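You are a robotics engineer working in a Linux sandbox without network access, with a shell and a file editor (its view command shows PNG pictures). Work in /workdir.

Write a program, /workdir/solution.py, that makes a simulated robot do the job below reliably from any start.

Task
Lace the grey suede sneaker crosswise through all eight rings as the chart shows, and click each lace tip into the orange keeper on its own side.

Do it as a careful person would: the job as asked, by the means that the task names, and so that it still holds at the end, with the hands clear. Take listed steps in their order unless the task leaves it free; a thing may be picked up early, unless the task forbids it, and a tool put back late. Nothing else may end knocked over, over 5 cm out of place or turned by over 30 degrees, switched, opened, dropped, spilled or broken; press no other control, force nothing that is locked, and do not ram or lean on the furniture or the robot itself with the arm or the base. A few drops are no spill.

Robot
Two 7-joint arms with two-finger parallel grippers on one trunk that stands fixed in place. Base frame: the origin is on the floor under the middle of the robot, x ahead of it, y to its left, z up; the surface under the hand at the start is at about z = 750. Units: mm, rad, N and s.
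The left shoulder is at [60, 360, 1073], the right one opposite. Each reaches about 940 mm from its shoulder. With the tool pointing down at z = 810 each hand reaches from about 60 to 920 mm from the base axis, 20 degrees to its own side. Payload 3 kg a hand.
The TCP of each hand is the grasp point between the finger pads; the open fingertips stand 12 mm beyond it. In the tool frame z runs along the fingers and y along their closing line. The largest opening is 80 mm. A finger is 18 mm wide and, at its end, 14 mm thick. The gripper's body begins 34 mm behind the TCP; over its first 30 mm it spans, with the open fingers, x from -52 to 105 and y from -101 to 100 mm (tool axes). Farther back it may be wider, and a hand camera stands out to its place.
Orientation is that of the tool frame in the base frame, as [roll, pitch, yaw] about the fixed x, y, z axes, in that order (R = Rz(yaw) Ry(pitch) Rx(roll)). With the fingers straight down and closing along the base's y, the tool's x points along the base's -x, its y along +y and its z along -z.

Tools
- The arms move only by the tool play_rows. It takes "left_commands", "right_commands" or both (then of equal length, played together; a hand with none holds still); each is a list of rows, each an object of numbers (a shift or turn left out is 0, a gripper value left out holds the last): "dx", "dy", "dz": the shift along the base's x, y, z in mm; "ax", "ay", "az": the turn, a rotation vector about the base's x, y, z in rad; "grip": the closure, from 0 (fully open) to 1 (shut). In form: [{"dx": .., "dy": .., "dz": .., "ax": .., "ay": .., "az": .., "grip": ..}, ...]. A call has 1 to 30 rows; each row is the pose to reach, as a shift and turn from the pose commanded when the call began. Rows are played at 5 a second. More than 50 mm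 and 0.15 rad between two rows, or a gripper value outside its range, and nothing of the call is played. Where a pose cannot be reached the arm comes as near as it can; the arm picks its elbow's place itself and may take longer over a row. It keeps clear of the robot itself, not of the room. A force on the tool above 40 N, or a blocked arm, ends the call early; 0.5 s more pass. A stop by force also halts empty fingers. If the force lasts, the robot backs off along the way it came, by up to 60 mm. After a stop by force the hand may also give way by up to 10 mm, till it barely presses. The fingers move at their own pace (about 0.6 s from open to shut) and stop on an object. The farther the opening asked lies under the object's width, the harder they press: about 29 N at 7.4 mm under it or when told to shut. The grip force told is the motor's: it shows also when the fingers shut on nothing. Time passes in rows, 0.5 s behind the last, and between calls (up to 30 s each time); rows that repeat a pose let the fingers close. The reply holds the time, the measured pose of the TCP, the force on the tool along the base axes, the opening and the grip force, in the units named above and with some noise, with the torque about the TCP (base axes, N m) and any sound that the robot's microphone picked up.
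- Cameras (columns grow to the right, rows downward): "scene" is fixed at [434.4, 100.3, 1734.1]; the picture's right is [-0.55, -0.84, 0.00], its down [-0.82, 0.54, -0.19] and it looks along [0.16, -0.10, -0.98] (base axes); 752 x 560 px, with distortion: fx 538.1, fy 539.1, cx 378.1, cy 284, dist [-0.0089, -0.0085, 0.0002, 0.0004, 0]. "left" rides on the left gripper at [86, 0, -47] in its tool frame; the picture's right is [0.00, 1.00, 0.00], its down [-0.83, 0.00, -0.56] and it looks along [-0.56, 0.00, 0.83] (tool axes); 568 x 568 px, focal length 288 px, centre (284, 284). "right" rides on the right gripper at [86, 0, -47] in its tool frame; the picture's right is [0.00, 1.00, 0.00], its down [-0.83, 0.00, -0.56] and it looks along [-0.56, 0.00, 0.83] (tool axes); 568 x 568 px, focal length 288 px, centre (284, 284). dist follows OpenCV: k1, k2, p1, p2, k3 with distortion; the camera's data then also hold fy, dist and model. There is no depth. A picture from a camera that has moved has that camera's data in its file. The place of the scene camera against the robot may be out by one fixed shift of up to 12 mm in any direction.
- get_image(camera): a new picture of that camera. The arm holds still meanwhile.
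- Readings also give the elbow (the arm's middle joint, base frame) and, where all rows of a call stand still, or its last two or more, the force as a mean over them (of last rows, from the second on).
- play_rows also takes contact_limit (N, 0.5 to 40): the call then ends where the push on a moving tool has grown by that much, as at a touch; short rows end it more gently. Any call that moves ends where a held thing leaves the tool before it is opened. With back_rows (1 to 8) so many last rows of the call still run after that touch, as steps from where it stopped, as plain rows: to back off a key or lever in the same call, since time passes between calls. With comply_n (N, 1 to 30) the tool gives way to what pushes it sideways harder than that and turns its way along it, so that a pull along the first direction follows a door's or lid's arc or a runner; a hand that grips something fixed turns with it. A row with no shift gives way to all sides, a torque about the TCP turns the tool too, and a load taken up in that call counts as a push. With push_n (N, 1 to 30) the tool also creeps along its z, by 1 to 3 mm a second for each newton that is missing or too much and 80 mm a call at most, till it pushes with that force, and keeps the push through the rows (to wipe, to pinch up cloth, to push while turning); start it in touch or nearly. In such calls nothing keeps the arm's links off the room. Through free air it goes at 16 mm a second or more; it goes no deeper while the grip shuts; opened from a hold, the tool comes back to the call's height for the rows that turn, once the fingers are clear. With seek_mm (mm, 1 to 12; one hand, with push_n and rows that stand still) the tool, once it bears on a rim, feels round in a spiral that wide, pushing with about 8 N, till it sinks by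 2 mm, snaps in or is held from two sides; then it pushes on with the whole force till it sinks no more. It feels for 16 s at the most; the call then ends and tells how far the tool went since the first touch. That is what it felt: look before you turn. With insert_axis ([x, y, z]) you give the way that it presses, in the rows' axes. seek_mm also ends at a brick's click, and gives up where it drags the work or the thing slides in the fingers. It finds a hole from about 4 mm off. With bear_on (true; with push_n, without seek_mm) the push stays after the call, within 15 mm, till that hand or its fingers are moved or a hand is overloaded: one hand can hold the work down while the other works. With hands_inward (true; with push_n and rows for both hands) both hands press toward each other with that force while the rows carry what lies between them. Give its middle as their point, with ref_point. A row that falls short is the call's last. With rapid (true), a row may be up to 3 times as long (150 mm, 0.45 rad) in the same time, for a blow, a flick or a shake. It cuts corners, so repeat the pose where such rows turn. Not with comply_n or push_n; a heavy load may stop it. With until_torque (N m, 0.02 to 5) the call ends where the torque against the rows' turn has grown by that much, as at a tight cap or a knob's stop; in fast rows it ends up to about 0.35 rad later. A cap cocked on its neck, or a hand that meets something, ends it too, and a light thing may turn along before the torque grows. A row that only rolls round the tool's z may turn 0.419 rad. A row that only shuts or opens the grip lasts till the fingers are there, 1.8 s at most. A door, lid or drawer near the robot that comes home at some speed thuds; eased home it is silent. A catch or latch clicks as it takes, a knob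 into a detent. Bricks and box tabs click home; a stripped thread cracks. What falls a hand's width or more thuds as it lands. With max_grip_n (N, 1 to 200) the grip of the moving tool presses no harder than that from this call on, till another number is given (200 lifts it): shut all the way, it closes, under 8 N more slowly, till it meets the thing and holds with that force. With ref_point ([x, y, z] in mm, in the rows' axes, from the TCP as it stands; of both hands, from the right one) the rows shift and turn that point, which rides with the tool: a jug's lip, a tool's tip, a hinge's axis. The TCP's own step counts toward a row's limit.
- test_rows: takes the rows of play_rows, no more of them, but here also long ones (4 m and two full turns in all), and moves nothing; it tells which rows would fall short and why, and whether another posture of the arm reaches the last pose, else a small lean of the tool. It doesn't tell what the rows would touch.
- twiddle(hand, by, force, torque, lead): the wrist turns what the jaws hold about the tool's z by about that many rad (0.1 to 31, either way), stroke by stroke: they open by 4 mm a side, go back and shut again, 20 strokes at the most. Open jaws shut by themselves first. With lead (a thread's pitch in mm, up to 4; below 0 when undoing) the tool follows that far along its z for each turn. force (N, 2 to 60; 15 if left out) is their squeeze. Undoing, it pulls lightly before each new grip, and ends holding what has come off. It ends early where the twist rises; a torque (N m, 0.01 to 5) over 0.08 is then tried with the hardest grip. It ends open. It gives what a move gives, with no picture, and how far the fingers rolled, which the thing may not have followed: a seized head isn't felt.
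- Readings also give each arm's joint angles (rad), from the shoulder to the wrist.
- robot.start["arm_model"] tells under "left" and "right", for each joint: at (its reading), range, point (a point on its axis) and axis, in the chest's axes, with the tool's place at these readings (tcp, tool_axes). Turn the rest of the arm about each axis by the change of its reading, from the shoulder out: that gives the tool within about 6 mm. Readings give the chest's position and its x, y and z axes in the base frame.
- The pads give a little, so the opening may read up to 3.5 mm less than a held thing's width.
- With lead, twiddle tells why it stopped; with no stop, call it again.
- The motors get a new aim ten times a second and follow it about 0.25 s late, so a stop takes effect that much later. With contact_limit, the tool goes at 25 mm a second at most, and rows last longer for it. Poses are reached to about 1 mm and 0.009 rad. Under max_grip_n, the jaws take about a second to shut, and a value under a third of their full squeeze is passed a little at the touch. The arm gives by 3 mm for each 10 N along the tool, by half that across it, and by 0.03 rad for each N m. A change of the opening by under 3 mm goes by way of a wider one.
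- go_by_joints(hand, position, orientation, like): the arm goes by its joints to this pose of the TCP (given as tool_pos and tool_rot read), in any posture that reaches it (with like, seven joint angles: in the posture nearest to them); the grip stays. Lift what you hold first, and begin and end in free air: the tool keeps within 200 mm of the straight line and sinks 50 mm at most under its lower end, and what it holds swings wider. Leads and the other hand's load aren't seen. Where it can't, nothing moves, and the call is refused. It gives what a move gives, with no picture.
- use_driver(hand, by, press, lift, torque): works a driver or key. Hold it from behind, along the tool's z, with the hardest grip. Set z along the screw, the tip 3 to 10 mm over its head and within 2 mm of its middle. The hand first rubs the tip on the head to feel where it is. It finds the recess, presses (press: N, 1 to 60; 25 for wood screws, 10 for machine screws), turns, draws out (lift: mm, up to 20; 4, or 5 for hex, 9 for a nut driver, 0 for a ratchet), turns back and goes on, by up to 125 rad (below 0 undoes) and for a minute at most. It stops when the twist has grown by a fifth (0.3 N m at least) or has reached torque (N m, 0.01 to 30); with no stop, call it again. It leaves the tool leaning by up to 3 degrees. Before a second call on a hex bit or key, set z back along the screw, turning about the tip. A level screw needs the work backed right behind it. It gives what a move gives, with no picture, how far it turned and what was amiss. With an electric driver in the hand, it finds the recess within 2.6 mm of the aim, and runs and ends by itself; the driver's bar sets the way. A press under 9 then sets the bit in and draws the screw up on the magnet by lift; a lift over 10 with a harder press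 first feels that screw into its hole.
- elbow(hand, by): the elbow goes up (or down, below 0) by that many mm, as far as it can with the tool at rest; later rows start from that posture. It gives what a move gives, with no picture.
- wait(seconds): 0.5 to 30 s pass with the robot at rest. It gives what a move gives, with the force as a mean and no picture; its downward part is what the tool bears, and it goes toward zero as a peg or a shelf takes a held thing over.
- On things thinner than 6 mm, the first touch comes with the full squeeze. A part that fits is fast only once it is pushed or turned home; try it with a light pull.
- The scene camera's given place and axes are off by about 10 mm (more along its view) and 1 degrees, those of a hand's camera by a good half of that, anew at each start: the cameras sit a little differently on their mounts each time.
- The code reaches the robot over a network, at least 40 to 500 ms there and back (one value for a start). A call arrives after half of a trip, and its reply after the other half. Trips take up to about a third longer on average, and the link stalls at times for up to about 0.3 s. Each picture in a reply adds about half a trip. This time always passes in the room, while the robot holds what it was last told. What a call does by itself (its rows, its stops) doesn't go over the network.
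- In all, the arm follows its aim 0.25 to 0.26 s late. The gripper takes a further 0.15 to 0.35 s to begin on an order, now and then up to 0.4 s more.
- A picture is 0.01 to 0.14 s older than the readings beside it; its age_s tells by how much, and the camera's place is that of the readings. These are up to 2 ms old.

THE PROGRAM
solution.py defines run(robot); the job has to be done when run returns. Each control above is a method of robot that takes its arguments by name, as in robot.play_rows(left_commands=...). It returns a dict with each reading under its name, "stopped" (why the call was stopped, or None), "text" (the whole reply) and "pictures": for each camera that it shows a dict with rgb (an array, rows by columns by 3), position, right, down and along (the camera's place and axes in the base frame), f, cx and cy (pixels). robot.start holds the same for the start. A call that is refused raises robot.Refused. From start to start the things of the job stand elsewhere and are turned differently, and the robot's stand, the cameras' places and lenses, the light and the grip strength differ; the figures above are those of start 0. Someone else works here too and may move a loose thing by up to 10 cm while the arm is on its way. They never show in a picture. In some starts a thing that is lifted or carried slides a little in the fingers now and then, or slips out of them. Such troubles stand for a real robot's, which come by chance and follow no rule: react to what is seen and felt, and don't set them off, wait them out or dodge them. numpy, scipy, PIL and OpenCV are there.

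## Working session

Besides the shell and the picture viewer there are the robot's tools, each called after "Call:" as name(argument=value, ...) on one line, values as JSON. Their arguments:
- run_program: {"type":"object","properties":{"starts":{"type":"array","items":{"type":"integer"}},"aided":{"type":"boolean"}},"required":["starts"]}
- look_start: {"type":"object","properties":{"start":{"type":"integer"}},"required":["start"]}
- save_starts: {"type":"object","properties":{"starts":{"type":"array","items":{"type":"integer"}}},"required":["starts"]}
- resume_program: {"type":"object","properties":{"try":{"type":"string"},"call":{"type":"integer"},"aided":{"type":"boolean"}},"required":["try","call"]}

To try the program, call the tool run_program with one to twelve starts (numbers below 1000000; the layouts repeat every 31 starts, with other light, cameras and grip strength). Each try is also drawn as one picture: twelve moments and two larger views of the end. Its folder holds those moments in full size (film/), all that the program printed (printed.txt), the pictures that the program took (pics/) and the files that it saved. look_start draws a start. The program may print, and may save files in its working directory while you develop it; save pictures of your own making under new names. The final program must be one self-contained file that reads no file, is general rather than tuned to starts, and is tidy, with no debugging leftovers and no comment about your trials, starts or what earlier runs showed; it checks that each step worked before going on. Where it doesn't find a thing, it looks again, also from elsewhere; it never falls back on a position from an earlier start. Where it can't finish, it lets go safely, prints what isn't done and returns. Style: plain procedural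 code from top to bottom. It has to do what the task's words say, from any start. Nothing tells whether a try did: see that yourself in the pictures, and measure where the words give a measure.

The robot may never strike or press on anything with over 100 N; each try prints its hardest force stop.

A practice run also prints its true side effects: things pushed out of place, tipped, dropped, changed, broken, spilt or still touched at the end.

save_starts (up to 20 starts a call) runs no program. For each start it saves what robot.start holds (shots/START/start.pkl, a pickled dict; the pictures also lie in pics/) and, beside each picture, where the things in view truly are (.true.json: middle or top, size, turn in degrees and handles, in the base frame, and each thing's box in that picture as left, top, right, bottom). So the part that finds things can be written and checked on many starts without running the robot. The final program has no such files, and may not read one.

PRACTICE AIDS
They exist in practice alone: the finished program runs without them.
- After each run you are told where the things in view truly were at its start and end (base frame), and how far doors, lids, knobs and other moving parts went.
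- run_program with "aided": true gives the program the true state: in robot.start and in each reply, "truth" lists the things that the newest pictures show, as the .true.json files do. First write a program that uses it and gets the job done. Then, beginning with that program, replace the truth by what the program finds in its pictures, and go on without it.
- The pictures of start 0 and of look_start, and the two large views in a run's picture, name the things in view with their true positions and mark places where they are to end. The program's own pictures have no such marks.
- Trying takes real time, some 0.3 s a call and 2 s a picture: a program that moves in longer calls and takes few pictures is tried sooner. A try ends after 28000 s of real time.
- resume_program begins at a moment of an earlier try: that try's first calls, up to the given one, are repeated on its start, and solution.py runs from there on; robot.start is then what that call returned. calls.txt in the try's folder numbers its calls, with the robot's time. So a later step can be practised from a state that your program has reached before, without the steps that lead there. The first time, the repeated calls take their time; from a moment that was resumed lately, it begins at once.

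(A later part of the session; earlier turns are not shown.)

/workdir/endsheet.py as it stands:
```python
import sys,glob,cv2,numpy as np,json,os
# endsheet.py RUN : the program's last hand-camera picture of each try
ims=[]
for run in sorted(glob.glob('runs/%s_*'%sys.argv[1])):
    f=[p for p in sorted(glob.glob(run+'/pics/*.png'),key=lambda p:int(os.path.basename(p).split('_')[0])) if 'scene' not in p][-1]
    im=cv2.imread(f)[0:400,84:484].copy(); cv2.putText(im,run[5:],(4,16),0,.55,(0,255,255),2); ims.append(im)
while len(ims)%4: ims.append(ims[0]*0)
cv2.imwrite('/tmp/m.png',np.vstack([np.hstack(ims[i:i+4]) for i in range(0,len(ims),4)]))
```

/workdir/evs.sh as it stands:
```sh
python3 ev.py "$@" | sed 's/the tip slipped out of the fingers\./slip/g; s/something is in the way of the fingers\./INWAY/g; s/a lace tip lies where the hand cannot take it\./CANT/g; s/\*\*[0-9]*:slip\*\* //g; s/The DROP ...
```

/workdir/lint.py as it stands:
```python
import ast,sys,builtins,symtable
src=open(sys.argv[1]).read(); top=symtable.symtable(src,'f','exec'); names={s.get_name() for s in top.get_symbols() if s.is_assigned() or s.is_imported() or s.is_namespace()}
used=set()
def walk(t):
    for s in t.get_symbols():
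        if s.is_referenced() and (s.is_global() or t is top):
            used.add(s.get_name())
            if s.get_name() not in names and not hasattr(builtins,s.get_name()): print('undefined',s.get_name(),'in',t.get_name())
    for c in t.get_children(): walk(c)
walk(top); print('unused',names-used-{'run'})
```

Call:
run_program(starts=[224,225,226,227,228,229,230,231], aided=true)

```text
start 224: the program ran to its end; ended at 2141 s after 1007 calls; force stops 0; side effects: none; picture: runs/043_start224/film.png
truly, at the start (base frame, mm): white shoelace middle [712.0, -110.0, 757.0]; brass lace tip middle [637.0, -34.0, 753.0], turned -129.0 degrees; white shoelace middle [559.0, -302.0, 757.0]; brass lace tip middle [468.0, -245.0, 753.0], turned -129.0 degrees; grey suede sneaker middle [628.0, -200.0, 812.0], turned -129.0 degrees; lacing chart middle [875.0, -382.0, 892.0], turned -147.0 degrees
truly, at the end (base frame, mm): white shoelace middle [660.0, -113.0, 809.0]; brass lace tip middle [760.0, 108.0, 753.0], turned 171.0 degrees; white shoelace middle [608.0, -207.0, 825.0]; brass lace tip middle [588.0, -194.0, 836.0], turned -92.0 degrees
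truly, parts that move: brown card box lid flap turns from 90 (shut) to 0 (open) degrees: 0 at the start, 0 to 0 on the way, 0 at the end; brown card box right lid wing turns from 90 (shut) to 0 (open) degrees: 0 at the start, 0 to 0 on the way, 0 at the end; brown card box lid turns from 90 (shut) to 0 (open) degrees: 0 at the start, 0 to 0 on the way, 0 at the end; brown card box left lid wing turns from 90 (shut) to 0 (open) degrees: 0 at the start, 0 to 0 on the way, 0 at the end; brown card box right back ear turns from 90 (shut) to 0 (open) degrees: 0 at the start, 0 to 0 on the way, 0 at the end; brown card box back wall turns from 90 (shut) to 0 (open) degrees: -0 at the start, -0 to -0 on the way, -0 at the end; brown card box left back ear turns from 90 (shut) to 0 (open) degrees: 0 at the start, 0 to 0 on the way, 0 at the end
[(4, False), (4, False)]
calls 1007 cpu 66

start 225: the program ran to its end; ended at 1469 s after 716 calls; force stops 0; side effects: none; picture: runs/043_start225/film.png
truly, at the start (base frame, mm): white shoelace middle [727.0, -104.0, 757.0]; brass lace tip middle [656.0, -24.0, 753.0], turned -132.0 degrees; white shoelace middle [563.0, -287.0, 757.0]; brass lace tip middle [476.0, -225.0, 753.0], turned -132.0 degrees; grey suede sneaker middle [638.0, -189.0, 812.0], turned -132.0 degrees; brown card box lid flap middle [919.0, 148.0, 751.0], turned to 0.0 degrees (shut 90.0, open 0.0)
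truly, at the end (base frame, mm): white shoelace middle [646.0, -172.0, 833.0]; brass lace tip middle [679.0, -209.0, 883.0], turned -83.0 degrees; white shoelace middle [621.0, -195.0, 838.0]; brass lace tip middle [662.0, -228.0, 883.0], turned 24.0 degrees
truly, parts that move: brown card box lid flap turns from 90 (shut) to 0 (open) degrees: 0 at the start, 0 to 0 on the way, 0 at the end; brown card box right lid wing turns from 90 (shut) to 0 (open) degrees: 0 at the start, 0 to 0 on the way, 0 at the end; brown card box lid turns from 90 (shut) to 0 (open) degrees: 0 at the start, 0 to 0 on the way, 0 at the end; brown card box left lid wing turns from 90 (shut) to 0 (open) degrees: 0 at the start, 0 to 0 on the way, 0 at the end; brown card box right back ear turns from 90 (shut) to 0 (open) degrees: 0 at the start, 0 to 0 on the way, 0 at the end; brown card box back wall turns from 90 (shut) to 0 (open) degrees: -0 at the start, -0 to -0 on the way, -0 at the end; brown card box left back ear turns from 90 (shut) to 0 (open) degrees: 0 at the start, 0 to 0 on the way, 0 at the end
[(4, True), (4, True)]
calls 716 cpu 19

start 226: the program ran to its end; ended at 1454 s after 730 calls; force stops 1, the hardest at 40 N; side effects: none; picture: runs/043_start226/film.png
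truly, at the start (base frame, mm): white shoelace middle [793.0, 112.0, 757.0]; brass lace tip middle [716.0, 186.0, 753.0], turned -127.0 degrees; white shoelace middle [645.0, -84.0, 757.0]; brass lace tip middle [552.0, -29.0, 753.0], turned -127.0 degrees; grey suede sneaker middle [711.0, 20.0, 812.0], turned -127.0 degrees; lacing chart middle [949.0, -189.0, 892.0], turned -131.0 degrees
truly, at the end (base frame, mm): white shoelace middle [725.0, 29.0, 829.0]; brass lace tip middle [749.0, 3.0, 883.0], turned -13.0 degrees; white shoelace middle [704.0, -2.0, 829.0]; brass lace tip middle [733.0, -17.0, 883.0], turned -118.0 degrees
truly, parts that move: brown card box lid flap turns from 90 (shut) to 0 (open) degrees: 0 at the start, 0 to 0 on the way, 0 at the end; brown card box right lid wing turns from 90 (shut) to 0 (open) degrees: 0 at the start, 0 to 0 on the way, 0 at the end; brown card box lid turns from 90 (shut) to 0 (open) degrees: 0 at the start, 0 to 0 on the way, 0 at the end; brown card box left lid wing turns from 90 (shut) to 0 (open) degrees: 0 at the start, 0 to 0 on the way, 0 at the end; brown card box back wall turns from 90 (shut) to 0 (open) degrees: -0 at the start, -0 to -0 on the way, -0 at the end; brown card box right back ear turns from 90 (shut) to 0 (open) degrees: 0 at the start, 0 to 0 on the way, 0 at the end; brown card box left back ear turns from 90 (shut) to 0 (open) degrees: 0 at the start, 0 to 0 on the way, 0 at the end; brown card box right side turns from 90 (shut) to 0 (open) degrees: 0 at the start, 0 to 0 on the way, 0 at the end
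[(4, True), (4, True)]
calls 730 cpu 20

start 227: the program ran to its end; ended at 3237 s after 1394 calls; force stops 0; side effects: none; picture: runs/043_start227/film.png
truly, at the start (base frame, mm): white shoelace middle [739.0, 42.0, 757.0]; brass lace tip middle [660.0, 115.0, 753.0], turned -127.0 degrees; white shoelace middle [592.0, -156.0, 757.0]; brass lace tip middle [500.0, -102.0, 753.0], turned -127.0 degrees; grey suede sneaker middle [658.0, -51.0, 812.0], turned -127.0 degrees; lacing chart middle [848.0, -261.0, 892.0], turned -136.0 degrees
truly, at the end (base frame, mm): white shoelace middle [659.0, -11.0, 807.0]; brass lace tip middle [676.0, 18.0, 753.0], turned -105.0 degrees; white shoelace middle [650.0, -62.0, 831.0]; brass lace tip middle [689.0, -82.0, 883.0], turned -93.0 degrees
truly, parts that move: brown card box lid flap turns from 90 (shut) to 0 (open) degrees: 0 at the start, 0 to 0 on the way, 0 at the end; brown card box right lid wing turns from 90 (shut) to 0 (open) degrees: 0 at the start, 0 to 0 on the way, 0 at the end; brown card box lid turns from 90 (shut) to 0 (open) degrees: 0 at the start, 0 to 0 on the way, 0 at the end; brown card box left lid wing turns from 90 (shut) to 0 (open) degrees: 0 at the start, 0 to 0 on the way, 0 at the end; brown card box right back ear turns from 90 (shut) to 0 (open) degrees: 0 at the start, 0 to 0 on the way, 0 at the end; brown card box back wall turns from 90 (shut) to 0 (open) degrees: -0 at the start, -0 to -0 on the way, -0 at the end; brown card box left back ear turns from 90 (shut) to 0 (open) degrees: 0 at the start, 0 to 0 on the way, 0 at the end; brown card box right side turns from 90 (shut) to 0 (open) degrees: 0 at the start, 0 to 0 on the way,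 0 at the end
[(4, False), (4, True)]
calls 1394 cpu 101

start 228: the program ran to its end; ended at 4067 s after 2074 calls; force stops 0; side effects: none; picture: runs/043_start228/film.png
truly, at the start (base frame, mm): white shoelace middle [707.0, -3.0, 757.0]; brass lace tip middle [619.0, 59.0, 753.0], turned -119.0 degrees; white shoelace middle [588.0, -218.0, 757.0]; brass lace tip middle [489.0, -177.0, 753.0], turned -119.0 degrees; grey suede sneaker middle [639.0, -106.0, 812.0], turned -119.0 degrees; lacing chart middle [849.0, -405.0, 892.0], turned -121.0 degrees; brown card box lid flap middle [919.0, 148.0, 751.0], turned to 0.0 degrees (shut 90.0, open 0.0)
truly, at the end (base frame, mm): white shoelace middle [628.0, -95.0, 847.0]; brass lace tip middle [674.0, -139.0, 883.0], turned -58.0 degrees; white shoelace middle [609.0, -127.0, 806.0]; brass lace tip middle [621.0, -161.0, 758.0], turned -2.0 degrees
truly, parts that move: brown card box lid flap turns from 90 (shut) to 0 (open) degrees: 0 at the start, 0 to 0 on the way, 0 at the end; brown card box lid turns from 90 (shut) to 0 (open) degrees: 0 at the start, 0 to 0 on the way, 0 at the end; brown card box left lid wing turns from 90 (shut) to 0 (open) degrees: 0 at the start, 0 to 0 on the way, 0 at the end; brown card box back wall turns from 90 (shut) to 0 (open) degrees: -0 at the start, -0 to -0 on the way, -0 at the end; brown card box left back ear turns from 90 (shut) to 0 (open) degrees: 0 at the start, 0 to 0 on the way, 0 at the end; brown card box right lid wing turns from 90 (shut) to 0 (open) degrees: 0 at the start, 0 to 0 on the way, 0 at the end; brown card box left side turns from 90 (shut) to 0 (open) degrees: 0 at the start, 0 to 0 on the way, 0 at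 the end; brown card box right back ear turns from 90 (shut) to 0 (open) degrees: 0 at the start, 0 to 0 on the way, 0 at the end
[(4, False), (4, True)]
calls 2074 cpu 144

start 229: the program ran to its end; ended at 1726 s after 945 calls; force stops 0; side effects: none; picture: runs/043_start229/film.png
truly, at the start (base frame, mm): white shoelace middle [736.0, -109.0, 757.0]; brass lace tip middle [706.0, -6.0, 753.0], turned -157.0 degrees; white shoelace middle [510.0, -204.0, 757.0]; brass lace tip middle [457.0, -110.0, 753.0], turned -157.0 degrees; grey suede sneaker middle [619.0, -147.0, 812.0], turned -157.0 degrees
truly, at the end (base frame, mm): white shoelace middle [644.0, -61.0, 811.0]; brass lace tip middle [715.0, 156.0, 753.0], turned -24.0 degrees; white shoelace middle [580.0, -137.0, 806.0]; brass lace tip middle [573.0, -195.0, 753.0], turned -113.0 degrees
truly, parts that move: brown card box lid flap turns from 90 (shut) to 0 (open) degrees: 0 at the start, 0 to 0 on the way, 0 at the end; brown card box lid turns from 90 (shut) to 0 (open) degrees: 0 at the start, 0 to 0 on the way, 0 at the end; brown card box left lid wing turns from 90 (shut) to 0 (open) degrees: 0 at the start, 0 to 0 on the way, 0 at the end; brown card box right lid wing turns from 90 (shut) to 0 (open) degrees: 0 at the start, 0 to 0 on the way, 0 at the end; brown card box back wall turns from 90 (shut) to 0 (open) degrees: -0 at the start, -0 to -0 on the way, -0 at the end; brown card box left back ear turns from 90 (shut) to 0 (open) degrees: 0 at the start, 0 to 0 on the way, 0 at the end; brown card box right back ear turns from 90 (shut) to 0 (open) degrees: 0 at the start, 0 to 0 on the way, 0 at the end; brown card box right side turns from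 90 (shut) to 0 (open) degrees: 0 at the start, 0 to 0 on the way, 0 at the end
[(4, False), (4, False)]
calls 945 cpu 111

start 230: the program ran to its end; ended at 1743 s after 829 calls; force stops 1, the hardest at 40 N; side effects: none; picture: runs/043_start230/film.png
truly, at the start (base frame, mm): white shoelace middle [740.0, -162.0, 757.0]; brass lace tip middle [701.0, -62.0, 753.0], turned -152.0 degrees; white shoelace middle [523.0, -277.0, 757.0]; brass lace tip middle [463.0, -189.0, 753.0], turned -152.0 degrees; grey suede sneaker middle [627.0, -211.0, 812.0], turned -152.0 degrees
truly, at the end (base frame, mm): white shoelace middle [649.0, -203.0, 828.0]; brass lace tip middle [660.0, -244.0, 883.0], turned -130.0 degrees; white shoelace middle [615.0, -229.0, 828.0]; brass lace tip middle [637.0, -256.0, 883.0], turned -108.0 degrees
truly, parts that move: brown card box lid flap turns from 90 (shut) to 0 (open) degrees: 0 at the start, 0 to 0 on the way, 0 at the end; brown card box right lid wing turns from 90 (shut) to 0 (open) degrees: 0 at the start, 0 to 0 on the way, 0 at the end; brown card box lid turns from 90 (shut) to 0 (open) degrees: 0 at the start, 0 to 0 on the way, 0 at the end; brown card box left lid wing turns from 90 (shut) to 0 (open) degrees: 0 at the start, 0 to 0 on the way, 0 at the end; brown card box right back ear turns from 90 (shut) to 0 (open) degrees: 0 at the start, 0 to 0 on the way, 0 at the end; brown card box back wall turns from 90 (shut) to 0 (open) degrees: -0 at the start, -0 to -0 on the way, -0 at the end; brown card box left back ear turns from 90 (shut) to 0 (open) degrees: 0 at the start, 0 to 0 on the way, 0 at the end; brown card box right side turns from 90 (shut) to 0 (open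) degrees: 0 at the start, 0 to 0 on the way, 0 at the end
[(4, True), (4, True)]
calls 829 cpu 28

start 231: the program ran to its end; ended at 2352 s after 1010 calls; force stops 0; side effects: none; picture: runs/043_start231/film.png
truly, at the start (base frame, mm): white shoelace middle [719.0, -17.0, 757.0]; brass lace tip middle [667.0, 76.0, 753.0], turned -144.0 degrees; white shoelace middle [521.0, -162.0, 757.0]; brass lace tip middle [448.0, -83.0, 753.0], turned -144.0 degrees; grey suede sneaker middle [615.0, -82.0, 812.0], turned -144.0 degrees; lacing chart middle [870.0, -313.0, 892.0], turned -119.0 degrees
truly, at the end (base frame, mm): white shoelace middle [659.0, -20.0, 803.0]; brass lace tip middle [812.0, 147.0, 753.0], turned 150.0 degrees; white shoelace middle [596.0, -110.0, 803.0]; brass lace tip middle [535.0, -121.0, 753.0], turned 30.0 degrees
truly, parts that move: brown card box lid flap turns from 90 (shut) to 0 (open) degrees: 0 at the start, 0 to 0 on the way, 0 at the end; brown card box lid turns from 90 (shut) to 0 (open) degrees: 0 at the start, 0 to 0 on the way, 0 at the end; brown card box left lid wing turns from 90 (shut) to 0 (open) degrees: 0 at the start, 0 to 0 on the way, 0 at the end; brown card box right lid wing turns from 90 (shut) to 0 (open) degrees: 0 at the start, 0 to 0 on the way, 0 at the end; brown card box back wall turns from 90 (shut) to 0 (open) degrees: -0 at the start, -0 to -0 on the way, -0 at the end; brown card box right back ear turns from 90 (shut) to 0 (open) degrees: 0 at the start, 0 to 0 on the way, 0 at the end; brown card box left back ear turns from 90 (shut) to 0 (open) degrees: 0 at the start, 0 to 0 on the way, 0 at the end
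[(4, False), (4, False)]
calls 1010 cpu 114
```

```bash
cd /workdir; cp old/final_034.py solution.py; bash evs.sh $(ls runs | grep ^043) | sed 's/[0-9]*:push_n![^ ]* //g; s/[AB][0-3]r //g' | cut -c1-1700; grep -h -A0 "MISSRING\|Traceback" runs/043*/log.txt
```

```text
== 043_start224
27:A0(-158,135) 74:A1(-102,-213) 130:A2(-76,167) 184:A3(-4,-164) *196:The MISSRING (1, 3)* 218:A4(-25,161) 278:A4(-24,156) 305:B0(-156,-137) 365:B1(-115,151) 426:B2(-79,-157) 485:B3(-5,164) 540:B4(-69,-197) shoe3.3 *558:DROP [-71. -19. 235.] click_in* 577:B4(-79,-17,85) HAUL 592:A4(-140,339) HAUL SHIFT *606:NOTCLOSED* 632:B4(-81,-23,82) SHIFT 638:lower_!(-59,-26,108) *641:NOTCLOSED* 669:B4(-82,-25,80) SHIFT 674:lower_!(-59,-26,108) *676:NOTCLOSED* 696:B4(-82,-24,81) HAUL 711:A4(-142,341) HAUL SHIFT 722:lower_!(-58,-27,107) *724:NOTCLOSED* 748:B4(-82,-26,81) SHIFT 753:lower_!(-58,-25,108) *755:NOTCLOSED* 775:B4(-83,-24,80) SHIFT 781:lower_!(-59,-25,108) *783:NOTCLOSED* 803:B4(-83,-26,80) HAUL 814:A4(-142,340) HAUL SHIFT 825:lower_!(-60,-25,108) *827:NOTCLOSED* 847:B4(-83,-25,80) SHIFT 852:lower_!(-60,-24,108) *854:NOTCLOSED* 874:B4(-83,-25,81) SHIFT 879:lower_!(-60,-26,107) *882:NOTCLOSED* 902:B4(-82,-24,82) HAUL 917:A4(-142,341) HAUL SHIFT 929:lower_!(-56,-26,106) *931:NOTCLOSED* 990:B4(-83,-25,82) SHIFT 995:lower_!(-58,-24,107) *998:NOTCLOSED* shoe4.1 ND ND
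== 043_start225
27:A0(-158,135) 75:A1(-104,-212) 134:A2(-83,173) 191:A3(-9,-157) 249:A4(-19,155) 274:B0(-157,-135) *282:The MISSRING (-1, 0)* 304:B1(-74,173) len+458 len+458 364:B1(-74,168) 419:B2(-76,-158) 479:B3(-49,152) 538:B4(-64,-209) 555:thud *556:DROP [-59. -43. 234.] click_in* 594:B4(-35,-58) HAUL 614:haul_l!(-71,-109,371) 617:haul_l!(-208,-204,50) *624:a pose was out of reach.* 642:B4(-296,-131) SHIFT 664:B4(-223,-206) 683:snap 690:A4(-146,255) 710:snap
== 043_start226
26:A0(-158,134) 34:close_!40N(-125,134,12) 82:A1(-104,-214) 138:A2(-78,164) 194:A3(-15,-162) *207:The MISSRING (1, 3)* 229:A4(-34,174) 292:A4(-40,166) 319:B0(-157,-136) 368:B1(-144,154) 437:B2(-70,-162) 500:B3(-32,195) 540:lower_!(-25,-43,107) 559:B4(-67,-231) *578:DROP [-30. -60. 232.] click_in* 630:B4(-34,-48) HAUL 652:haul_l!(-66,-109,390) 655:haul_l!(-223,-222,76) 677:B4(-235,-290) shoe4.0 693:snap 704:A4(-183,318) 724:snap
== 043_start227
26:A0(-158,135) 76:A1(-210,-109) *90:The MISSRING (1, 1)* 107:A2(-78,162) 152:pull_t!(-68,74,100) 166:A2(-78,158) 222:A3(-21,-162) 277:A4(-28,167) 304:B0(-157,-135) 353:B1(-115,170) 408:B2(-76,-157) 447:lower_!(-50,41,109) *447:INWAY* 478:B3(-102,144) 522:pull_t!(-21,-52,114) 539:B4(-143,-173) 565:snap 576:A4(-35,362) HAUL 596:haul_l!(-57,169,296) shoe3.9 703:NOTIP HAUL 720:haul_l!(3,119,154) 757:A4(76,42) HAUL 776:haul_l!(-44,116,279) shoe3.0 810:A4(-48,206) SHIFT 815:lower_!(-48,206,16) *815:INWAY* 829:A4(-46,206) SHIFT 834:lower_!(-45,204,16) *834:INWAY* 848:A4(-43,207) HAUL 863:lower_!(-37,195,16) *866:NOTCLOSED* 880:A4(-46,204) SHIFT 885:lower_!(-44,204,16) *885:INWAY* 899:A4(-48,203) SHIFT 903:lower_!(-46,202,16) *903:INWAY* 913:A4(-47,205) HAUL 952:A4(-192,322) *966:DROP [-42. 58. 234.] click_in* 1057:NOTIP HAUL *1071:a lace tip is not to be seen.* 1144:A4(-86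,53) HAUL *1157:CANT* 1208:NOTIP HAUL *1221:a lace tip is not to be seen.* 1268:NOTIP HAUL *1281:a lace tip is not to be seen.* 1373:NOTIP HAUL *1387:a lace tip is not to be seen.* ND
== 043_start228
26:A0(-157,135) 81:A1(-218,-131) 136:A2(-78,161) 191:A3(-103,-215) 245:A4(-25,159) 270:B0(-157,-135) 321:B1(-101,157) 366:lower_!(-77,-43,92) 386:B2(-74,-160) *398:The MISSRING (-1, 2)* 416:B3(-77,163) 478:B3(-78,159) 531:lower_!(-21,-44,107) 546:B4(-85,-215) shoe4.0 *564:DROP [-45. -58. 235.] click_in* 689:B4(-75,360) SHIFT 710:lay_do!(-213,-200,34) 712:lay_do!(-214,-200,32) 727:B4(-214,-206) 744:snap 856:NOTIP HAUL *869:a lace tip is not to be seen.* 985:NOTIP HAUL *998:a lace tip is not to be seen.* 1111:NOTIP HAUL *1124:a lace tip is not to be seen.* 1235:NOTIP HAUL *1248:a lace tip is not to be seen.* 1304:NOTIP HAUL *1318:a lace tip is not to be seen.* 1432:NOTIP HAUL *1445:a lace tip is not to be seen.* 1547:NOTIP HAUL *1561:a lace tip is not to be seen.* 1672:NOTIP HAUL *1685:a lace tip is not to be seen.* 1800:NOTIP HAUL *1813:a lace tip is not to be seen.* 1929:NOTIP HAUL *1942:a lace tip is not to be seen.* 2054:NOTIP HAUL *2067:a lace tip is not to be seen.* ND
== 043_start229
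26:A0(-158,135) 79:A1(-104,-212) 132:A2(-107,162) 187:A3(-24,-158) 227:pull_t!(-16,70,112) 250:A4(-127,144) 277:B0(-157,-135) 329:B1(-184,146) 369:lower_!(-79,-42,95) 389:B2(-78,-158) *402:The MISSRING (-1, 2)* 420:B3(-203,116) 479:B3(-115,171) 518:lower_!(-26,-45,107) 537:B4(-67,-221) len-8 *558:DROP [-20. -63. 235.] click_in* 608:NOTIP HAUL 624:A4(-298,219) HAUL *631:a lace tip is not to be seen.* 668:B4(-4,-48) HAUL 679:A4(-298,219) HAUL *686:CANT* 696:B4(-2,-47) HAUL 707:A4(-298,219) HAUL *714:CANT* 724:B4(-2,-48) HAUL 735:A4(-298,219) HAUL *742:CANT* 752:B4(-3,-47) HAUL 763:A4(-298,219) HAUL *770:CANT* 780:B4(-3,-48) HAUL 791:A4(-298,219) HAUL *798:CANT* 808:B4(-2,-48) HAUL 819:A4(-298,219) HAUL *826:CANT* 836:B4(-3,-48) HAUL 847:A4(-298,219) HAUL *854:CANT* 864:B4(-3,-48) HAUL 875:A4(-298,219) HAUL *882:CANT* 892:B4(-3,-48) HAUL 903:A4(-298,219) HAUL *910:CANT* 920:B4(-3,-48) HAUL 931:A4(-298,219) HAUL *938:CANT* ND ND
== 043_start230
27:A0(-157,135) SHIFT 56:A0(-224,196) 108:A1(-103,-213) *119:The MISSRING (1, 1)* 137:A2(-77,161) 195:A2(-78,157) 248:A3(-10,-163) 300:A4(-25,159) 326:B0(-157,-135) shoe? shoe2.6 382:B1(-88,173) 437:B2(-79,-156) 492:B3(-52,157) 550:B4(-64,-211) 570:snap 581:A4(-272,247) *603:DROP [-43. 40. 231.] click_in* 631:A4(-23,57) HAUL 650:close_!40N(-111,116,12) 654:haul_l!(-81,112,328) 656:haul_l!(-191,187,127) 698:A4(-121,342) HAUL 717:haul_l!(-92,162,270) 740:A4(-187,299) SHIFT 761:A4(-231,225) SHIFT 781:A4(-162,232,7) SHIFT 805:A4(-230,236) 823:snap
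== 043_start231
26:A0(-157,135) 79:A1(-106,-213) 135:A2(-85,186) 199:A3(-8,-160) *216:The MISSRING (1, 3)* 234:A4(-26,159) 302:A4(-30,163) 330:B0(-157,-135) 350:put_th!(-116,-2,99) 357:put_th!(-115,-1,101) 364:put_th!(-115,0,97) *365:the tip does not go through the ring.* 399:B0(-144,-201) 452:B1(-104,160) 529:B2(-78,-158) 588:B3(-122,151) 653:B4(-124,-198) 671:thud *672:DROP [-23. -59. 232.] click_in* 710:B4(-76,-87) HAUL 726:A4(-122,310) HAUL *733:CANT* 744:B4(-76,-87) HAUL 756:A4(-122,310) HAUL *763:CANT* 774:B4(-76,-87) HAUL 786:A4(-122,310) HAUL *793:CANT* 804:B4(-76,-87) HAUL 816:A4(-122,310) HAUL *823:CANT* 834:B4(-76,-87) HAUL 846:A4(-122,310) HAUL *853:CANT* 864:B4(-76,-87) HAUL 876:A4(-122,310) HAUL *883:CANT* 894:B4(-76,-87) HAUL 906:A4(-122,310) HAUL *913:CANT* 924:B4(-76,-87) HAUL 936:A4(-122,310) HAUL *943:CANT* 954:B4(-76,-87) HAUL 966:A4(-122,310) HAUL *973:CANT* 984:B4(-76,-86) HAUL 996:A4(-122,310) HAUL *1003:CANT* ND ND
The MISSRING (1, 3)
--
The MISSRING (-1, 0)
--
The MISSRING (1, 3)
--
The MISSRING (1, 1)
--
The MISSRING (-1, 2)
--
The MISSRING (-1, 2)
--
The MISSRING (1, 1)
--
The MISSRING (1, 3)
```

```bash
cd /workdir && cat p1.py p2.py p3.py > solution.py && cmp solution.py old/final_042.py && wc solution.py && python3 lint.py solution.py; grep -n "spy\|hook\|open(\|truth" solution.py | head
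```

```text
 1507  9557 73309 solution.py
unused set()
```

Call:
run_program(starts=[300,301,302,303,304,305,306,307,308,309,310,311])

```text
start 300: the program ran to its end; ended at 1691 s after 823 calls; force stops 0; side effects: none; picture: runs/044_start300/film.png
truly, at the start (base frame, mm): white shoelace middle [787.0, 132.0, 757.0]; brass lace tip middle [691.0, 179.0, 753.0], turned -110.0 degrees; white shoelace middle [705.0, -99.0, 757.0]; brass lace tip middle [600.0, -75.0, 753.0], turned -110.0 degrees; grey suede sneaker middle [737.0, 19.0, 812.0], turned -110.0 degrees
truly, at the end (base frame, mm): white shoelace middle [747.0, 38.0, 829.0]; brass lace tip middle [783.0, 17.0, 883.0], turned -146.0 degrees; white shoelace middle [732.0, 0.0, 831.0]; brass lace tip middle [775.0, -8.0, 883.0], turned -109.0 degrees
truly, parts that move: brown card box lid flap turns from 90 (shut) to 0 (open) degrees: 0 at the start, 0 to 0 on the way, 0 at the end; brown card box right lid wing turns from 90 (shut) to 0 (open) degrees: 0 at the start, 0 to 0 on the way, 0 at the end; brown card box lid turns from 90 (shut) to 0 (open) degrees: 0 at the start, 0 to 0 on the way, 0 at the end; brown card box left lid wing turns from 90 (shut) to 0 (open) degrees: 0 at the start, 0 to 0 on the way, 0 at the end; brown card box right back ear turns from 90 (shut) to 0 (open) degrees: 0 at the start, 0 to 0 on the way, 0 at the end; brown card box back wall turns from 90 (shut) to 0 (open) degrees: -0 at the start, -0 to -0 on the way, -0 at the end; brown card box left back ear turns from 90 (shut) to 0 (open) degrees: 0 at the start, 0 to 0 on the way, 0 at the end; brown card box right side turns from 90 (shut) to 0 (open) degrees: 0 at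 the start, 0 to 0 on the way, 0 at the end
Trying again: the fingers did not close on what they came for.

start 301: the program ran to its end; ended at 1180 s after 550 calls; force stops 0; side effects: none; picture: runs/044_start301/film.png
truly, at the start (base frame, mm): white shoelace middle [694.0, 54.0, 757.0]; brass lace tip middle [625.0, 135.0, 753.0], turned -133.0 degrees; white shoelace middle [526.0, -126.0, 757.0]; brass lace tip middle [440.0, -62.0, 753.0], turned -133.0 degrees; grey suede sneaker middle [603.0, -29.0, 812.0], turned -133.0 degrees
truly, at the end (base frame, mm): white shoelace middle [622.0, -24.0, 829.0]; brass lace tip middle [643.0, -52.0, 883.0], turned 77.0 degrees; white shoelace middle [587.0, -41.0, 839.0]; brass lace tip middle [625.0, -70.0, 883.0], turned -67.0 degrees
truly, parts that move: brown card box lid flap turns from 90 (shut) to 0 (open) degrees: 0 at the start, 0 to 0 on the way, 0 at the end; brown card box right lid wing turns from 90 (shut) to 0 (open) degrees: 0 at the start, 0 to 0 on the way, 0 at the end; brown card box lid turns from 90 (shut) to 0 (open) degrees: 0 at the start, 0 to 0 on the way, 0 at the end; brown card box left lid wing turns from 90 (shut) to 0 (open) degrees: 0 at the start, 0 to 0 on the way, 0 at the end; brown card box back wall turns from 90 (shut) to 0 (open) degrees: -0 at the start, -0 to -0 on the way, -0 at the end; brown card box right back ear turns from 90 (shut) to 0 (open) degrees: 0 at the start, 0 to 0 on the way, 0 at the end; brown card box left back ear turns from 90 (shut) to 0 (open) degrees: 0 at the start, 0 to 0 on the way, 0 at the end; brown card box right side turns from 90 (shut) to 0 (open) degrees: 0 at the start, 0 to 0 on the way, 0 at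 the end

start 302: the program ran to its end; ended at 1132 s after 608 calls; force stops 0; side effects: none; picture: runs/044_start302/film.png
truly, at the start (base frame, mm): white shoelace middle [742.0, 74.0, 757.0]; brass lace tip middle [663.0, 146.0, 753.0], turned -125.0 degrees; white shoelace middle [600.0, -126.0, 757.0]; brass lace tip middle [506.0, -74.0, 753.0], turned -125.0 degrees; grey suede sneaker middle [664.0, -20.0, 812.0], turned -125.0 degrees; lacing chart middle [936.0, -207.0, 892.0], turned -148.0 degrees
truly, at the end (base frame, mm): white shoelace middle [690.0, -14.0, 828.0]; brass lace tip middle [711.0, -38.0, 883.0], turned -10.0 degrees; white shoelace middle [662.0, -44.0, 829.0]; brass lace tip middle [696.0, -60.0, 883.0], turned -121.0 degrees
truly, parts that move: brown card box lid flap turns from 90 (shut) to 0 (open) degrees: 0 at the start, 0 to 0 on the way, 0 at the end; brown card box lid turns from 90 (shut) to 0 (open) degrees: 0 at the start, 0 to 0 on the way, 0 at the end; brown card box left lid wing turns from 90 (shut) to 0 (open) degrees: 0 at the start, 0 to 0 on the way, 0 at the end; brown card box right lid wing turns from 90 (shut) to 0 (open) degrees: 0 at the start, 0 to 0 on the way, 0 at the end; brown card box right back ear turns from 90 (shut) to 0 (open) degrees: 0 at the start, 0 to 0 on the way, 0 at the end; brown card box back wall turns from 90 (shut) to 0 (open) degrees: -0 at the start, -0 to -0 on the way, -0 at the end; brown card box left back ear turns from 90 (shut) to 0 (open) degrees: 0 at the start, 0 to 0 on the way, 0 at the end; brown card box right side turns from 90 (shut) to 0 (open) degrees: 0 at the start, 0 to 0 on the way, 0 at the end

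start 303: the program ran to its end; ended at 1396 s after 581 calls; force stops 1, the hardest at 40 N; side effects: none; picture: runs/044_start303/film.png
truly, at the start (base frame, mm): white shoelace middle [668.0, 54.0, 757.0]; brass lace tip middle [591.0, 128.0, 753.0], turned -127.0 degrees; white shoelace middle [519.0, -141.0, 757.0]; brass lace tip middle [427.0, -86.0, 753.0], turned -127.0 degrees; grey suede sneaker middle [586.0, -38.0, 812.0], turned -127.0 degrees; lacing chart middle [885.0, -185.0, 892.0], turned -147.0 degrees
truly, at the end (base frame, mm): white shoelace middle [599.0, -20.0, 828.0]; brass lace tip middle [628.0, -53.0, 883.0], turned -66.0 degrees; white shoelace middle [576.0, -49.0, 842.0]; brass lace tip middle [612.0, -74.0, 883.0], turned -67.0 degrees
truly, parts that move: brown card box lid flap turns from 90 (shut) to 0 (open) degrees: 0 at the start, 0 to 0 on the way, 0 at the end; brown card box lid turns from 90 (shut) to 0 (open) degrees: 0 at the start, 0 to 0 on the way, 0 at the end; brown card box left lid wing turns from 90 (shut) to 0 (open) degrees: 0 at the start, 0 to 0 on the way, 0 at the end; brown card box back wall turns from 90 (shut) to 0 (open) degrees: -0 at the start, -0 to -0 on the way, -0 at the end; brown card box right lid wing turns from 90 (shut) to 0 (open) degrees: 0 at the start, 0 to 0 on the way, 0 at the end; brown card box right back ear turns from 90 (shut) to 0 (open) degrees: 0 at the start, 0 to 0 on the way, 0 at the end; brown card box left back ear turns from 90 (shut) to 0 (open) degrees: 0 at the start, 0 to 0 on the way, 0 at the end; brown card box right side turns from 90 (shut) to 0 (open) degrees: 0 at the start, 0 to 0 on the way, 0 at the end

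start 304: the program ran to its end; ended at 1506 s after 666 calls; force stops 1, the hardest at 40 N; side effects: none; picture: runs/044_start304/film.png
truly, at the start (base frame, mm): white shoelace middle [807.0, -174.0, 757.0]; brass lace tip middle [777.0, -72.0, 753.0], turned -157.0 degrees; white shoelace middle [581.0, -270.0, 757.0]; brass lace tip middle [528.0, -177.0, 753.0], turned -157.0 degrees; grey suede sneaker middle [690.0, -213.0, 812.0], turned -157.0 degrees
truly, at the end (base frame, mm): white shoelace middle [708.0, -207.0, 840.0]; brass lace tip middle [721.0, -251.0, 883.0], turned 3.0 degrees; white shoelace middle [676.0, -232.0, 828.0]; brass lace tip middle [697.0, -261.0, 883.0], turned 155.0 degrees
truly, parts that move: brown card box lid flap turns from 90 (shut) to 0 (open) degrees: 0 at the start, 0 to 0 on the way, 0 at the end; brown card box lid turns from 90 (shut) to 0 (open) degrees: 0 at the start, 0 to 0 on the way, 0 at the end; brown card box left lid wing turns from 90 (shut) to 0 (open) degrees: 0 at the start, 0 to 0 on the way, 0 at the end; brown card box right lid wing turns from 90 (shut) to 0 (open) degrees: 0 at the start, 0 to 0 on the way, 0 at the end; brown card box right back ear turns from 90 (shut) to 0 (open) degrees: 0 at the start, 0 to 0 on the way, 0 at the end; brown card box back wall turns from 90 (shut) to 0 (open) degrees: -0 at the start, -0 to -0 on the way, -0 at the end

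start 305: the program ran to its end; ended at 1061 s after 550 calls; force stops 0; side effects: none; picture: runs/044_start305/film.png
truly, at the start (base frame, mm): white shoelace middle [769.0, 143.0, 757.0]; brass lace tip middle [685.0, 210.0, 753.0], turned -122.0 degrees; white shoelace middle [639.0, -65.0, 757.0]; brass lace tip middle [542.0, -19.0, 753.0], turned -122.0 degrees; lacing chart middle [894.0, -225.0, 892.0], turned -126.0 degrees; grey suede sneaker middle [696.0, 44.0, 812.0], turned -122.0 degrees
truly, at the end (base frame, mm): white shoelace middle [703.0, 61.0, 831.0]; brass lace tip middle [740.0, 32.0, 883.0], turned -153.0 degrees; white shoelace middle [695.0, 22.0, 829.0]; brass lace tip middle [726.0, 10.0, 883.0], turned -102.0 degrees
truly, parts that move: brown card box lid flap turns from 90 (shut) to 0 (open) degrees: 0 at the start, 0 to 0 on the way, 0 at the end; brown card box right lid wing turns from 90 (shut) to 0 (open) degrees: 0 at the start, 0 to 0 on the way, 0 at the end; brown card box lid turns from 90 (shut) to 0 (open) degrees: 0 at the start, 0 to 0 on the way, 0 at the end; brown card box left lid wing turns from 90 (shut) to 0 (open) degrees: 0 at the start, 0 to 0 on the way, 0 at the end; brown card box right back ear turns from 90 (shut) to 0 (open) degrees: 0 at the start, 0 to 0 on the way, 0 at the end; brown card box back wall turns from 90 (shut) to 0 (open) degrees: -0 at the start, -0 to -0 on the way, -0 at the end; brown card box left back ear turns from 90 (shut) to 0 (open) degrees: 0 at the start, 0 to 0 on the way, 0 at the end; brown card box right side turns from 90 (shut) to 0 (open) degrees: 0 at the start, 0 to 0 on the way, 0 at the end

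start 306: the program ran to its end; ended at 2491 s after 1228 calls; force stops 0; side effects: none; picture: runs/044_start306/film.png
truly, at the start (base frame, mm): white shoelace middle [635.0, 74.0, 757.0]; brass lace tip middle [550.0, 138.0, 753.0], turned -120.0 degrees; white shoelace middle [511.0, -138.0, 757.0]; brass lace tip middle [413.0, -95.0, 753.0], turned -120.0 degrees; grey suede sneaker middle [565.0, -27.0, 812.0], turned -120.0 degrees; lacing chart middle [780.0, -228.0, 892.0], turned -132.0 degrees
truly, at the end (base frame, mm): white shoelace middle [480.0, 36.0, 833.0]; brass lace tip middle [530.0, -21.0, 753.0], turned 66.0 degrees; white shoelace middle [447.0, 66.0, 796.0]; brass lace tip middle [526.0, 92.0, 815.0], turned -63.0 degrees
truly, parts that move: brown card box lid flap turns from 90 (shut) to 0 (open) degrees: 0 at the start, 0 to 0 on the way, 0 at the end; brown card box lid turns from 90 (shut) to 0 (open) degrees: 0 at the start, 0 to 0 on the way, 0 at the end; brown card box left lid wing turns from 90 (shut) to 0 (open) degrees: 0 at the start, 0 to 0 on the way, 0 at the end; brown card box right lid wing turns from 90 (shut) to 0 (open) degrees: 0 at the start, 0 to 0 on the way, 0 at the end; brown card box right back ear turns from 90 (shut) to 0 (open) degrees: 0 at the start, 0 to 0 on the way, 0 at the end; brown card box back wall turns from 90 (shut) to 0 (open) degrees: -0 at the start, -0 to -0 on the way, -0 at the end; brown card box left back ear turns from 90 (shut) to 0 (open) degrees: 0 at the start, 0 to 0 on the way, 0 at the end; brown card box right side turns from 90 (shut) to 0 (open) degrees: 0 at the start, 0 to 0 on the way, 0 at the end
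Trying again: something is in the way of the fingers.
Trying again: the fingers did not close on what they came for.
Trying again: the fingers did not close on what they came for.
Trying again: the arm was stopped: stopped in row 2 (left hand): the force on the tool changed by as much as was asked; the commanded pose now lies on the row's line, as far along as the tool got.
Trying again: something is in the way of the fingers.
Trying again: something is in the way of the fingers.
Trying again: the fingers did not close on what they came for.
Trying again: the fingers did not close on what they came for.
Trying again: the fingers did not close on what they came for.
Trying again: the fingers did not close on what they came for.
Trying again: the fingers did not close on what they came for.
Trying again: the fingers did not close on what they came for.
Trying again: the fingers did not close on what they came for.
Trying again: the fingers did not close on what they came for.
Trying again: the fingers did not close on what they came for.
Not done: the left end is through 4 of its 4 rings, and its tip is not in the keeper.
Not done: the right end is through 3 of its 4 rings, and its tip is not in the keeper.

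start 307: the program ran to its end; ended at 1167 s after 530 calls; force stops 0; side effects: none; picture: runs/044_start307/film.png
truly, at the start (base frame, mm): white shoelace middle [755.0, -44.0, 757.0]; brass lace tip middle [706.0, 52.0, 753.0], turned -146.0 degrees; white shoelace middle [551.0, -180.0, 757.0]; brass lace tip middle [481.0, -98.0, 753.0], turned -146.0 degrees; grey suede sneaker middle [648.0, -104.0, 812.0], turned -146.0 degrees; lacing chart middle [824.0, -334.0, 892.0], turned -136.0 degrees
truly, at the end (base frame, mm): white shoelace middle [670.0, -104.0, 829.0]; brass lace tip middle [685.0, -136.0, 883.0], turned 110.0 degrees; white shoelace middle [631.0, -112.0, 836.0]; brass lace tip middle [664.0, -151.0, 883.0], turned -100.0 degrees
truly, parts that move: brown card box lid flap turns from 90 (shut) to 0 (open) degrees: 0 at the start, 0 to 0 on the way, 0 at the end; brown card box lid turns from 90 (shut) to 0 (open) degrees: 0 at the start, 0 to 0 on the way, 0 at the end; brown card box right lid wing turns from 90 (shut) to 0 (open) degrees: 0 at the start, 0 to 0 on the way, 0 at the end; brown card box left lid wing turns from 90 (shut) to 0 (open) degrees: 0 at the start, 0 to 0 on the way, 0 at the end; brown card box back wall turns from 90 (shut) to 0 (open) degrees: -0 at the start, -0 to -0 on the way, -0 at the end; brown card box left back ear turns from 90 (shut) to 0 (open) degrees: 0 at the start, 0 to 0 on the way, 0 at the end; brown card box right back ear turns from 90 (shut) to 0 (open) degrees: 0 at the start, 0 to 0 on the way, 0 at the end; brown card box right side turns from 90 (shut) to 0 (open) degrees: 0 at the start, 0 to 0 on the way, 0 at the end

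start 308: the program ran to its end; ended at 1082 s after 533 calls; force stops 0; side effects: none; picture: runs/044_start308/film.png
truly, at the start (base frame, mm): white shoelace middle [729.0, 79.0, 757.0]; brass lace tip middle [642.0, 140.0, 753.0], turned -119.0 degrees; white shoelace middle [612.0, -137.0, 757.0]; brass lace tip middle [513.0, -97.0, 753.0], turned -119.0 degrees; grey suede sneaker middle [662.0, -25.0, 812.0], turned -119.0 degrees
truly, at the end (base frame, mm): white shoelace middle [686.0, -16.0, 830.0]; brass lace tip middle [713.0, -37.0, 883.0], turned 178.0 degrees; white shoelace middle [661.0, -44.0, 832.0]; brass lace tip middle [701.0, -60.0, 883.0], turned -118.0 degrees
truly, parts that move: brown card box lid flap turns from 90 (shut) to 0 (open) degrees: 0 at the start, 0 to 0 on the way, 0 at the end; brown card box right lid wing turns from 90 (shut) to 0 (open) degrees: 0 at the start, 0 to 0 on the way, 0 at the end; brown card box lid turns from 90 (shut) to 0 (open) degrees: 0 at the start, 0 to 0 on the way, 0 at the end; brown card box left lid wing turns from 90 (shut) to 0 (open) degrees: 0 at the start, 0 to 0 on the way, 0 at the end; brown card box back wall turns from 90 (shut) to 0 (open) degrees: -0 at the start, -0 to -0 on the way, -0 at the end; brown card box left back ear turns from 90 (shut) to 0 (open) degrees: 0 at the start, 0 to 0 on the way, 0 at the end; brown card box left side turns from 90 (shut) to 0 (open) degrees: 0 at the start, 0 to 0 on the way, 0 at the end; brown card box right back ear turns from 90 (shut) to 0 (open) degrees: 0 at the start, 0 to 0 on the way, 0 at the end

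start 309: the program ran to its end; ended at 1123 s after 559 calls; force stops 1, the hardest at 40 N; side effects: none; picture: runs/044_start309/film.png
truly, at the start (base frame, mm): white shoelace middle [785.0, 148.0, 757.0]; brass lace tip middle [721.0, 234.0, 753.0], turned -137.0 degrees; white shoelace middle [605.0, -19.0, 757.0]; brass lace tip middle [523.0, 50.0, 753.0], turned -137.0 degrees; grey suede sneaker middle [688.0, 71.0, 812.0], turned -137.0 degrees; lacing chart middle [941.0, -186.0, 892.0], turned -144.0 degrees
truly, at the end (base frame, mm): white shoelace middle [715.0, 68.0, 831.0]; brass lace tip middle [729.0, 45.0, 883.0], turned -90.0 degrees; white shoelace middle [683.0, 49.0, 830.0]; brass lace tip middle [709.0, 28.0, 883.0], turned -117.0 degrees
truly, parts that move: brown card box lid flap turns from 90 (shut) to 0 (open) degrees: 0 at the start, 0 to 0 on the way, 0 at the end; brown card box right lid wing turns from 90 (shut) to 0 (open) degrees: 0 at the start, 0 to 0 on the way, 0 at the end; brown card box lid turns from 90 (shut) to 0 (open) degrees: 0 at the start, 0 to 0 on the way, 0 at the end; brown card box left lid wing turns from 90 (shut) to 0 (open) degrees: 0 at the start, 0 to 0 on the way, 0 at the end; brown card box right back ear turns from 90 (shut) to 0 (open) degrees: 0 at the start, 0 to 0 on the way, 0 at the end; brown card box back wall turns from 90 (shut) to 0 (open) degrees: -0 at the start, -0 to -0 on the way, -0 at the end; brown card box left back ear turns from 90 (shut) to 0 (open) degrees: 0 at the start, 0 to 0 on the way, 0 at the end; brown card box right side turns from 90 (shut) to 0 (open) degrees: 0 at the start, 0 to 0 on the way, 0 at the end

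start 310: the program ran to its end; ended at 1093 s after 570 calls; force stops 0; side effects: none; picture: runs/044_start310/film.png
truly, at the start (base frame, mm): white shoelace middle [752.0, 16.0, 757.0]; brass lace tip middle [714.0, 116.0, 753.0], turned -153.0 degrees; white shoelace middle [534.0, -96.0, 757.0]; brass lace tip middle [474.0, -7.0, 753.0], turned -153.0 degrees; lacing chart middle [812.0, -266.0, 892.0], turned -125.0 degrees; grey suede sneaker middle [639.0, -31.0, 812.0], turned -153.0 degrees
truly, at the end (base frame, mm): white shoelace middle [657.0, -25.0, 830.0]; brass lace tip middle [671.0, -65.0, 883.0], turned 169.0 degrees; white shoelace middle [619.0, -36.0, 835.0]; brass lace tip middle [648.0, -77.0, 883.0], turned -124.0 degrees
truly, parts that move: brown card box lid flap turns from 90 (shut) to 0 (open) degrees: 0 at the start, 0 to 0 on the way, 0 at the end; brown card box lid turns from 90 (shut) to 0 (open) degrees: 0 at the start, 0 to 0 on the way, 0 at the end; brown card box left lid wing turns from 90 (shut) to 0 (open) degrees: 0 at the start, 0 to 0 on the way, 0 at the end; brown card box back wall turns from 90 (shut) to 0 (open) degrees: -0 at the start, -0 to -0 on the way, -0 at the end; brown card box left back ear turns from 90 (shut) to 0 (open) degrees: 0 at the start, 0 to 0 on the way, 0 at the end; brown card box right lid wing turns from 90 (shut) to 0 (open) degrees: 0 at the start, 0 to 0 on the way, 0 at the end; brown card box right back ear turns from 90 (shut) to 0 (open) degrees: 0 at the start, 0 to 0 on the way, 0 at the end; brown card box right side turns from 90 (shut) to 0 (open) degrees: 0 at the start, 0 to 0 on the way, 0 at the end

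start 311: the program ran to its end; ended at 1147 s after 530 calls; force stops 0; side effects: none; picture: runs/044_start311/film.png
truly, at the start (base frame, mm): white shoelace middle [743.0, -25.0, 757.0]; brass lace tip middle [696.0, 71.0, 753.0], turned -148.0 degrees; white shoelace middle [535.0, -157.0, 757.0]; brass lace tip middle [468.0, -73.0, 753.0], turned -148.0 degrees; grey suede sneaker middle [634.0, -83.0, 812.0], turned -148.0 degrees; lacing chart middle [851.0, -327.0, 892.0], turned -141.0 degrees
truly, at the end (base frame, mm): white shoelace middle [654.0, -80.0, 829.0]; brass lace tip middle [668.0, -112.0, 883.0], turned 91.0 degrees; white shoelace middle [624.0, -101.0, 829.0]; brass lace tip middle [646.0, -126.0, 883.0], turned -71.0 degrees
truly, parts that move: brown card box lid flap turns from 90 (shut) to 0 (open) degrees: 0 at the start, 0 to 0 on the way, 0 at the end; brown card box lid turns from 90 (shut) to 0 (open) degrees: 0 at the start, 0 to 0 on the way, 0 at the end; brown card box left lid wing turns from 90 (shut) to 0 (open) degrees: 0 at the start, 0 to 0 on the way, 0 at the end; brown card box back wall turns from 90 (shut) to 0 (open) degrees: -0 at the start, -0 to -0 on the way, -0 at the end; brown card box right lid wing turns from 90 (shut) to 0 (open) degrees: 0 at the start, 0 to 0 on the way, 0 at the end; brown card box right back ear turns from 90 (shut) to 0 (open) degrees: 0 at the start, 0 to 0 on the way, 0 at the end; brown card box left back ear turns from 90 (shut) to 0 (open) degrees: 0 at the start, 0 to 0 on the way, 0 at the end; brown card box right side turns from 90 (shut) to 0 (open) degrees: 0 at the start, 0 to 0 on the way, 0 at the end
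```

```bash
cd /workdir && python3 endsheet.py 044; ls runs/044_start306 runs/044_start306/film; cat runs/044_start306/printed.txt
```

```text
runs/044_start306:
calls.txt
film
film.png
pics
printed.txt
solution.py

runs/044_start306/film:
00_0s.png
01_47s.png
02_126s.png
03_208s.png
04_332s.png
05_639s.png
06_789s.png
07_1085s.png
08_1340s.png
09_1647s.png
10_2246s.png
11_2491s.png
Trying again: something is in the way of the fingers.
Trying again: the fingers did not close on what they came for.
Trying again: the fingers did not close on what they came for.
Trying again: the arm was stopped: stopped in row 2 (left hand): the force on the tool changed by as much as was asked; the commanded pose now lies on the row's line, as far along as the tool got.
Trying again: something is in the way of the fingers.
Trying again: something is in the way of the fingers.
Trying again: the fingers did not close on what they came for.
Trying again: the fingers did not close on what they came for.
Trying again: the fingers did not close on what they came for.
Trying again: the fingers did not close on what they came for.
Trying again: the fingers did not close on what they came for.
Trying again: the fingers did not close on what they came for.
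Trying again: the fingers did not close on what they came for.
Trying again: the fingers did not close on what they came for.
Trying again: the fingers did not close on what they came for.
Not done: the left end is through 4 of its 4 rings, and its tip is not in the keeper.
Not done: the right end is through 3 of its 4 rings, and its tip is not in the keeper.
```

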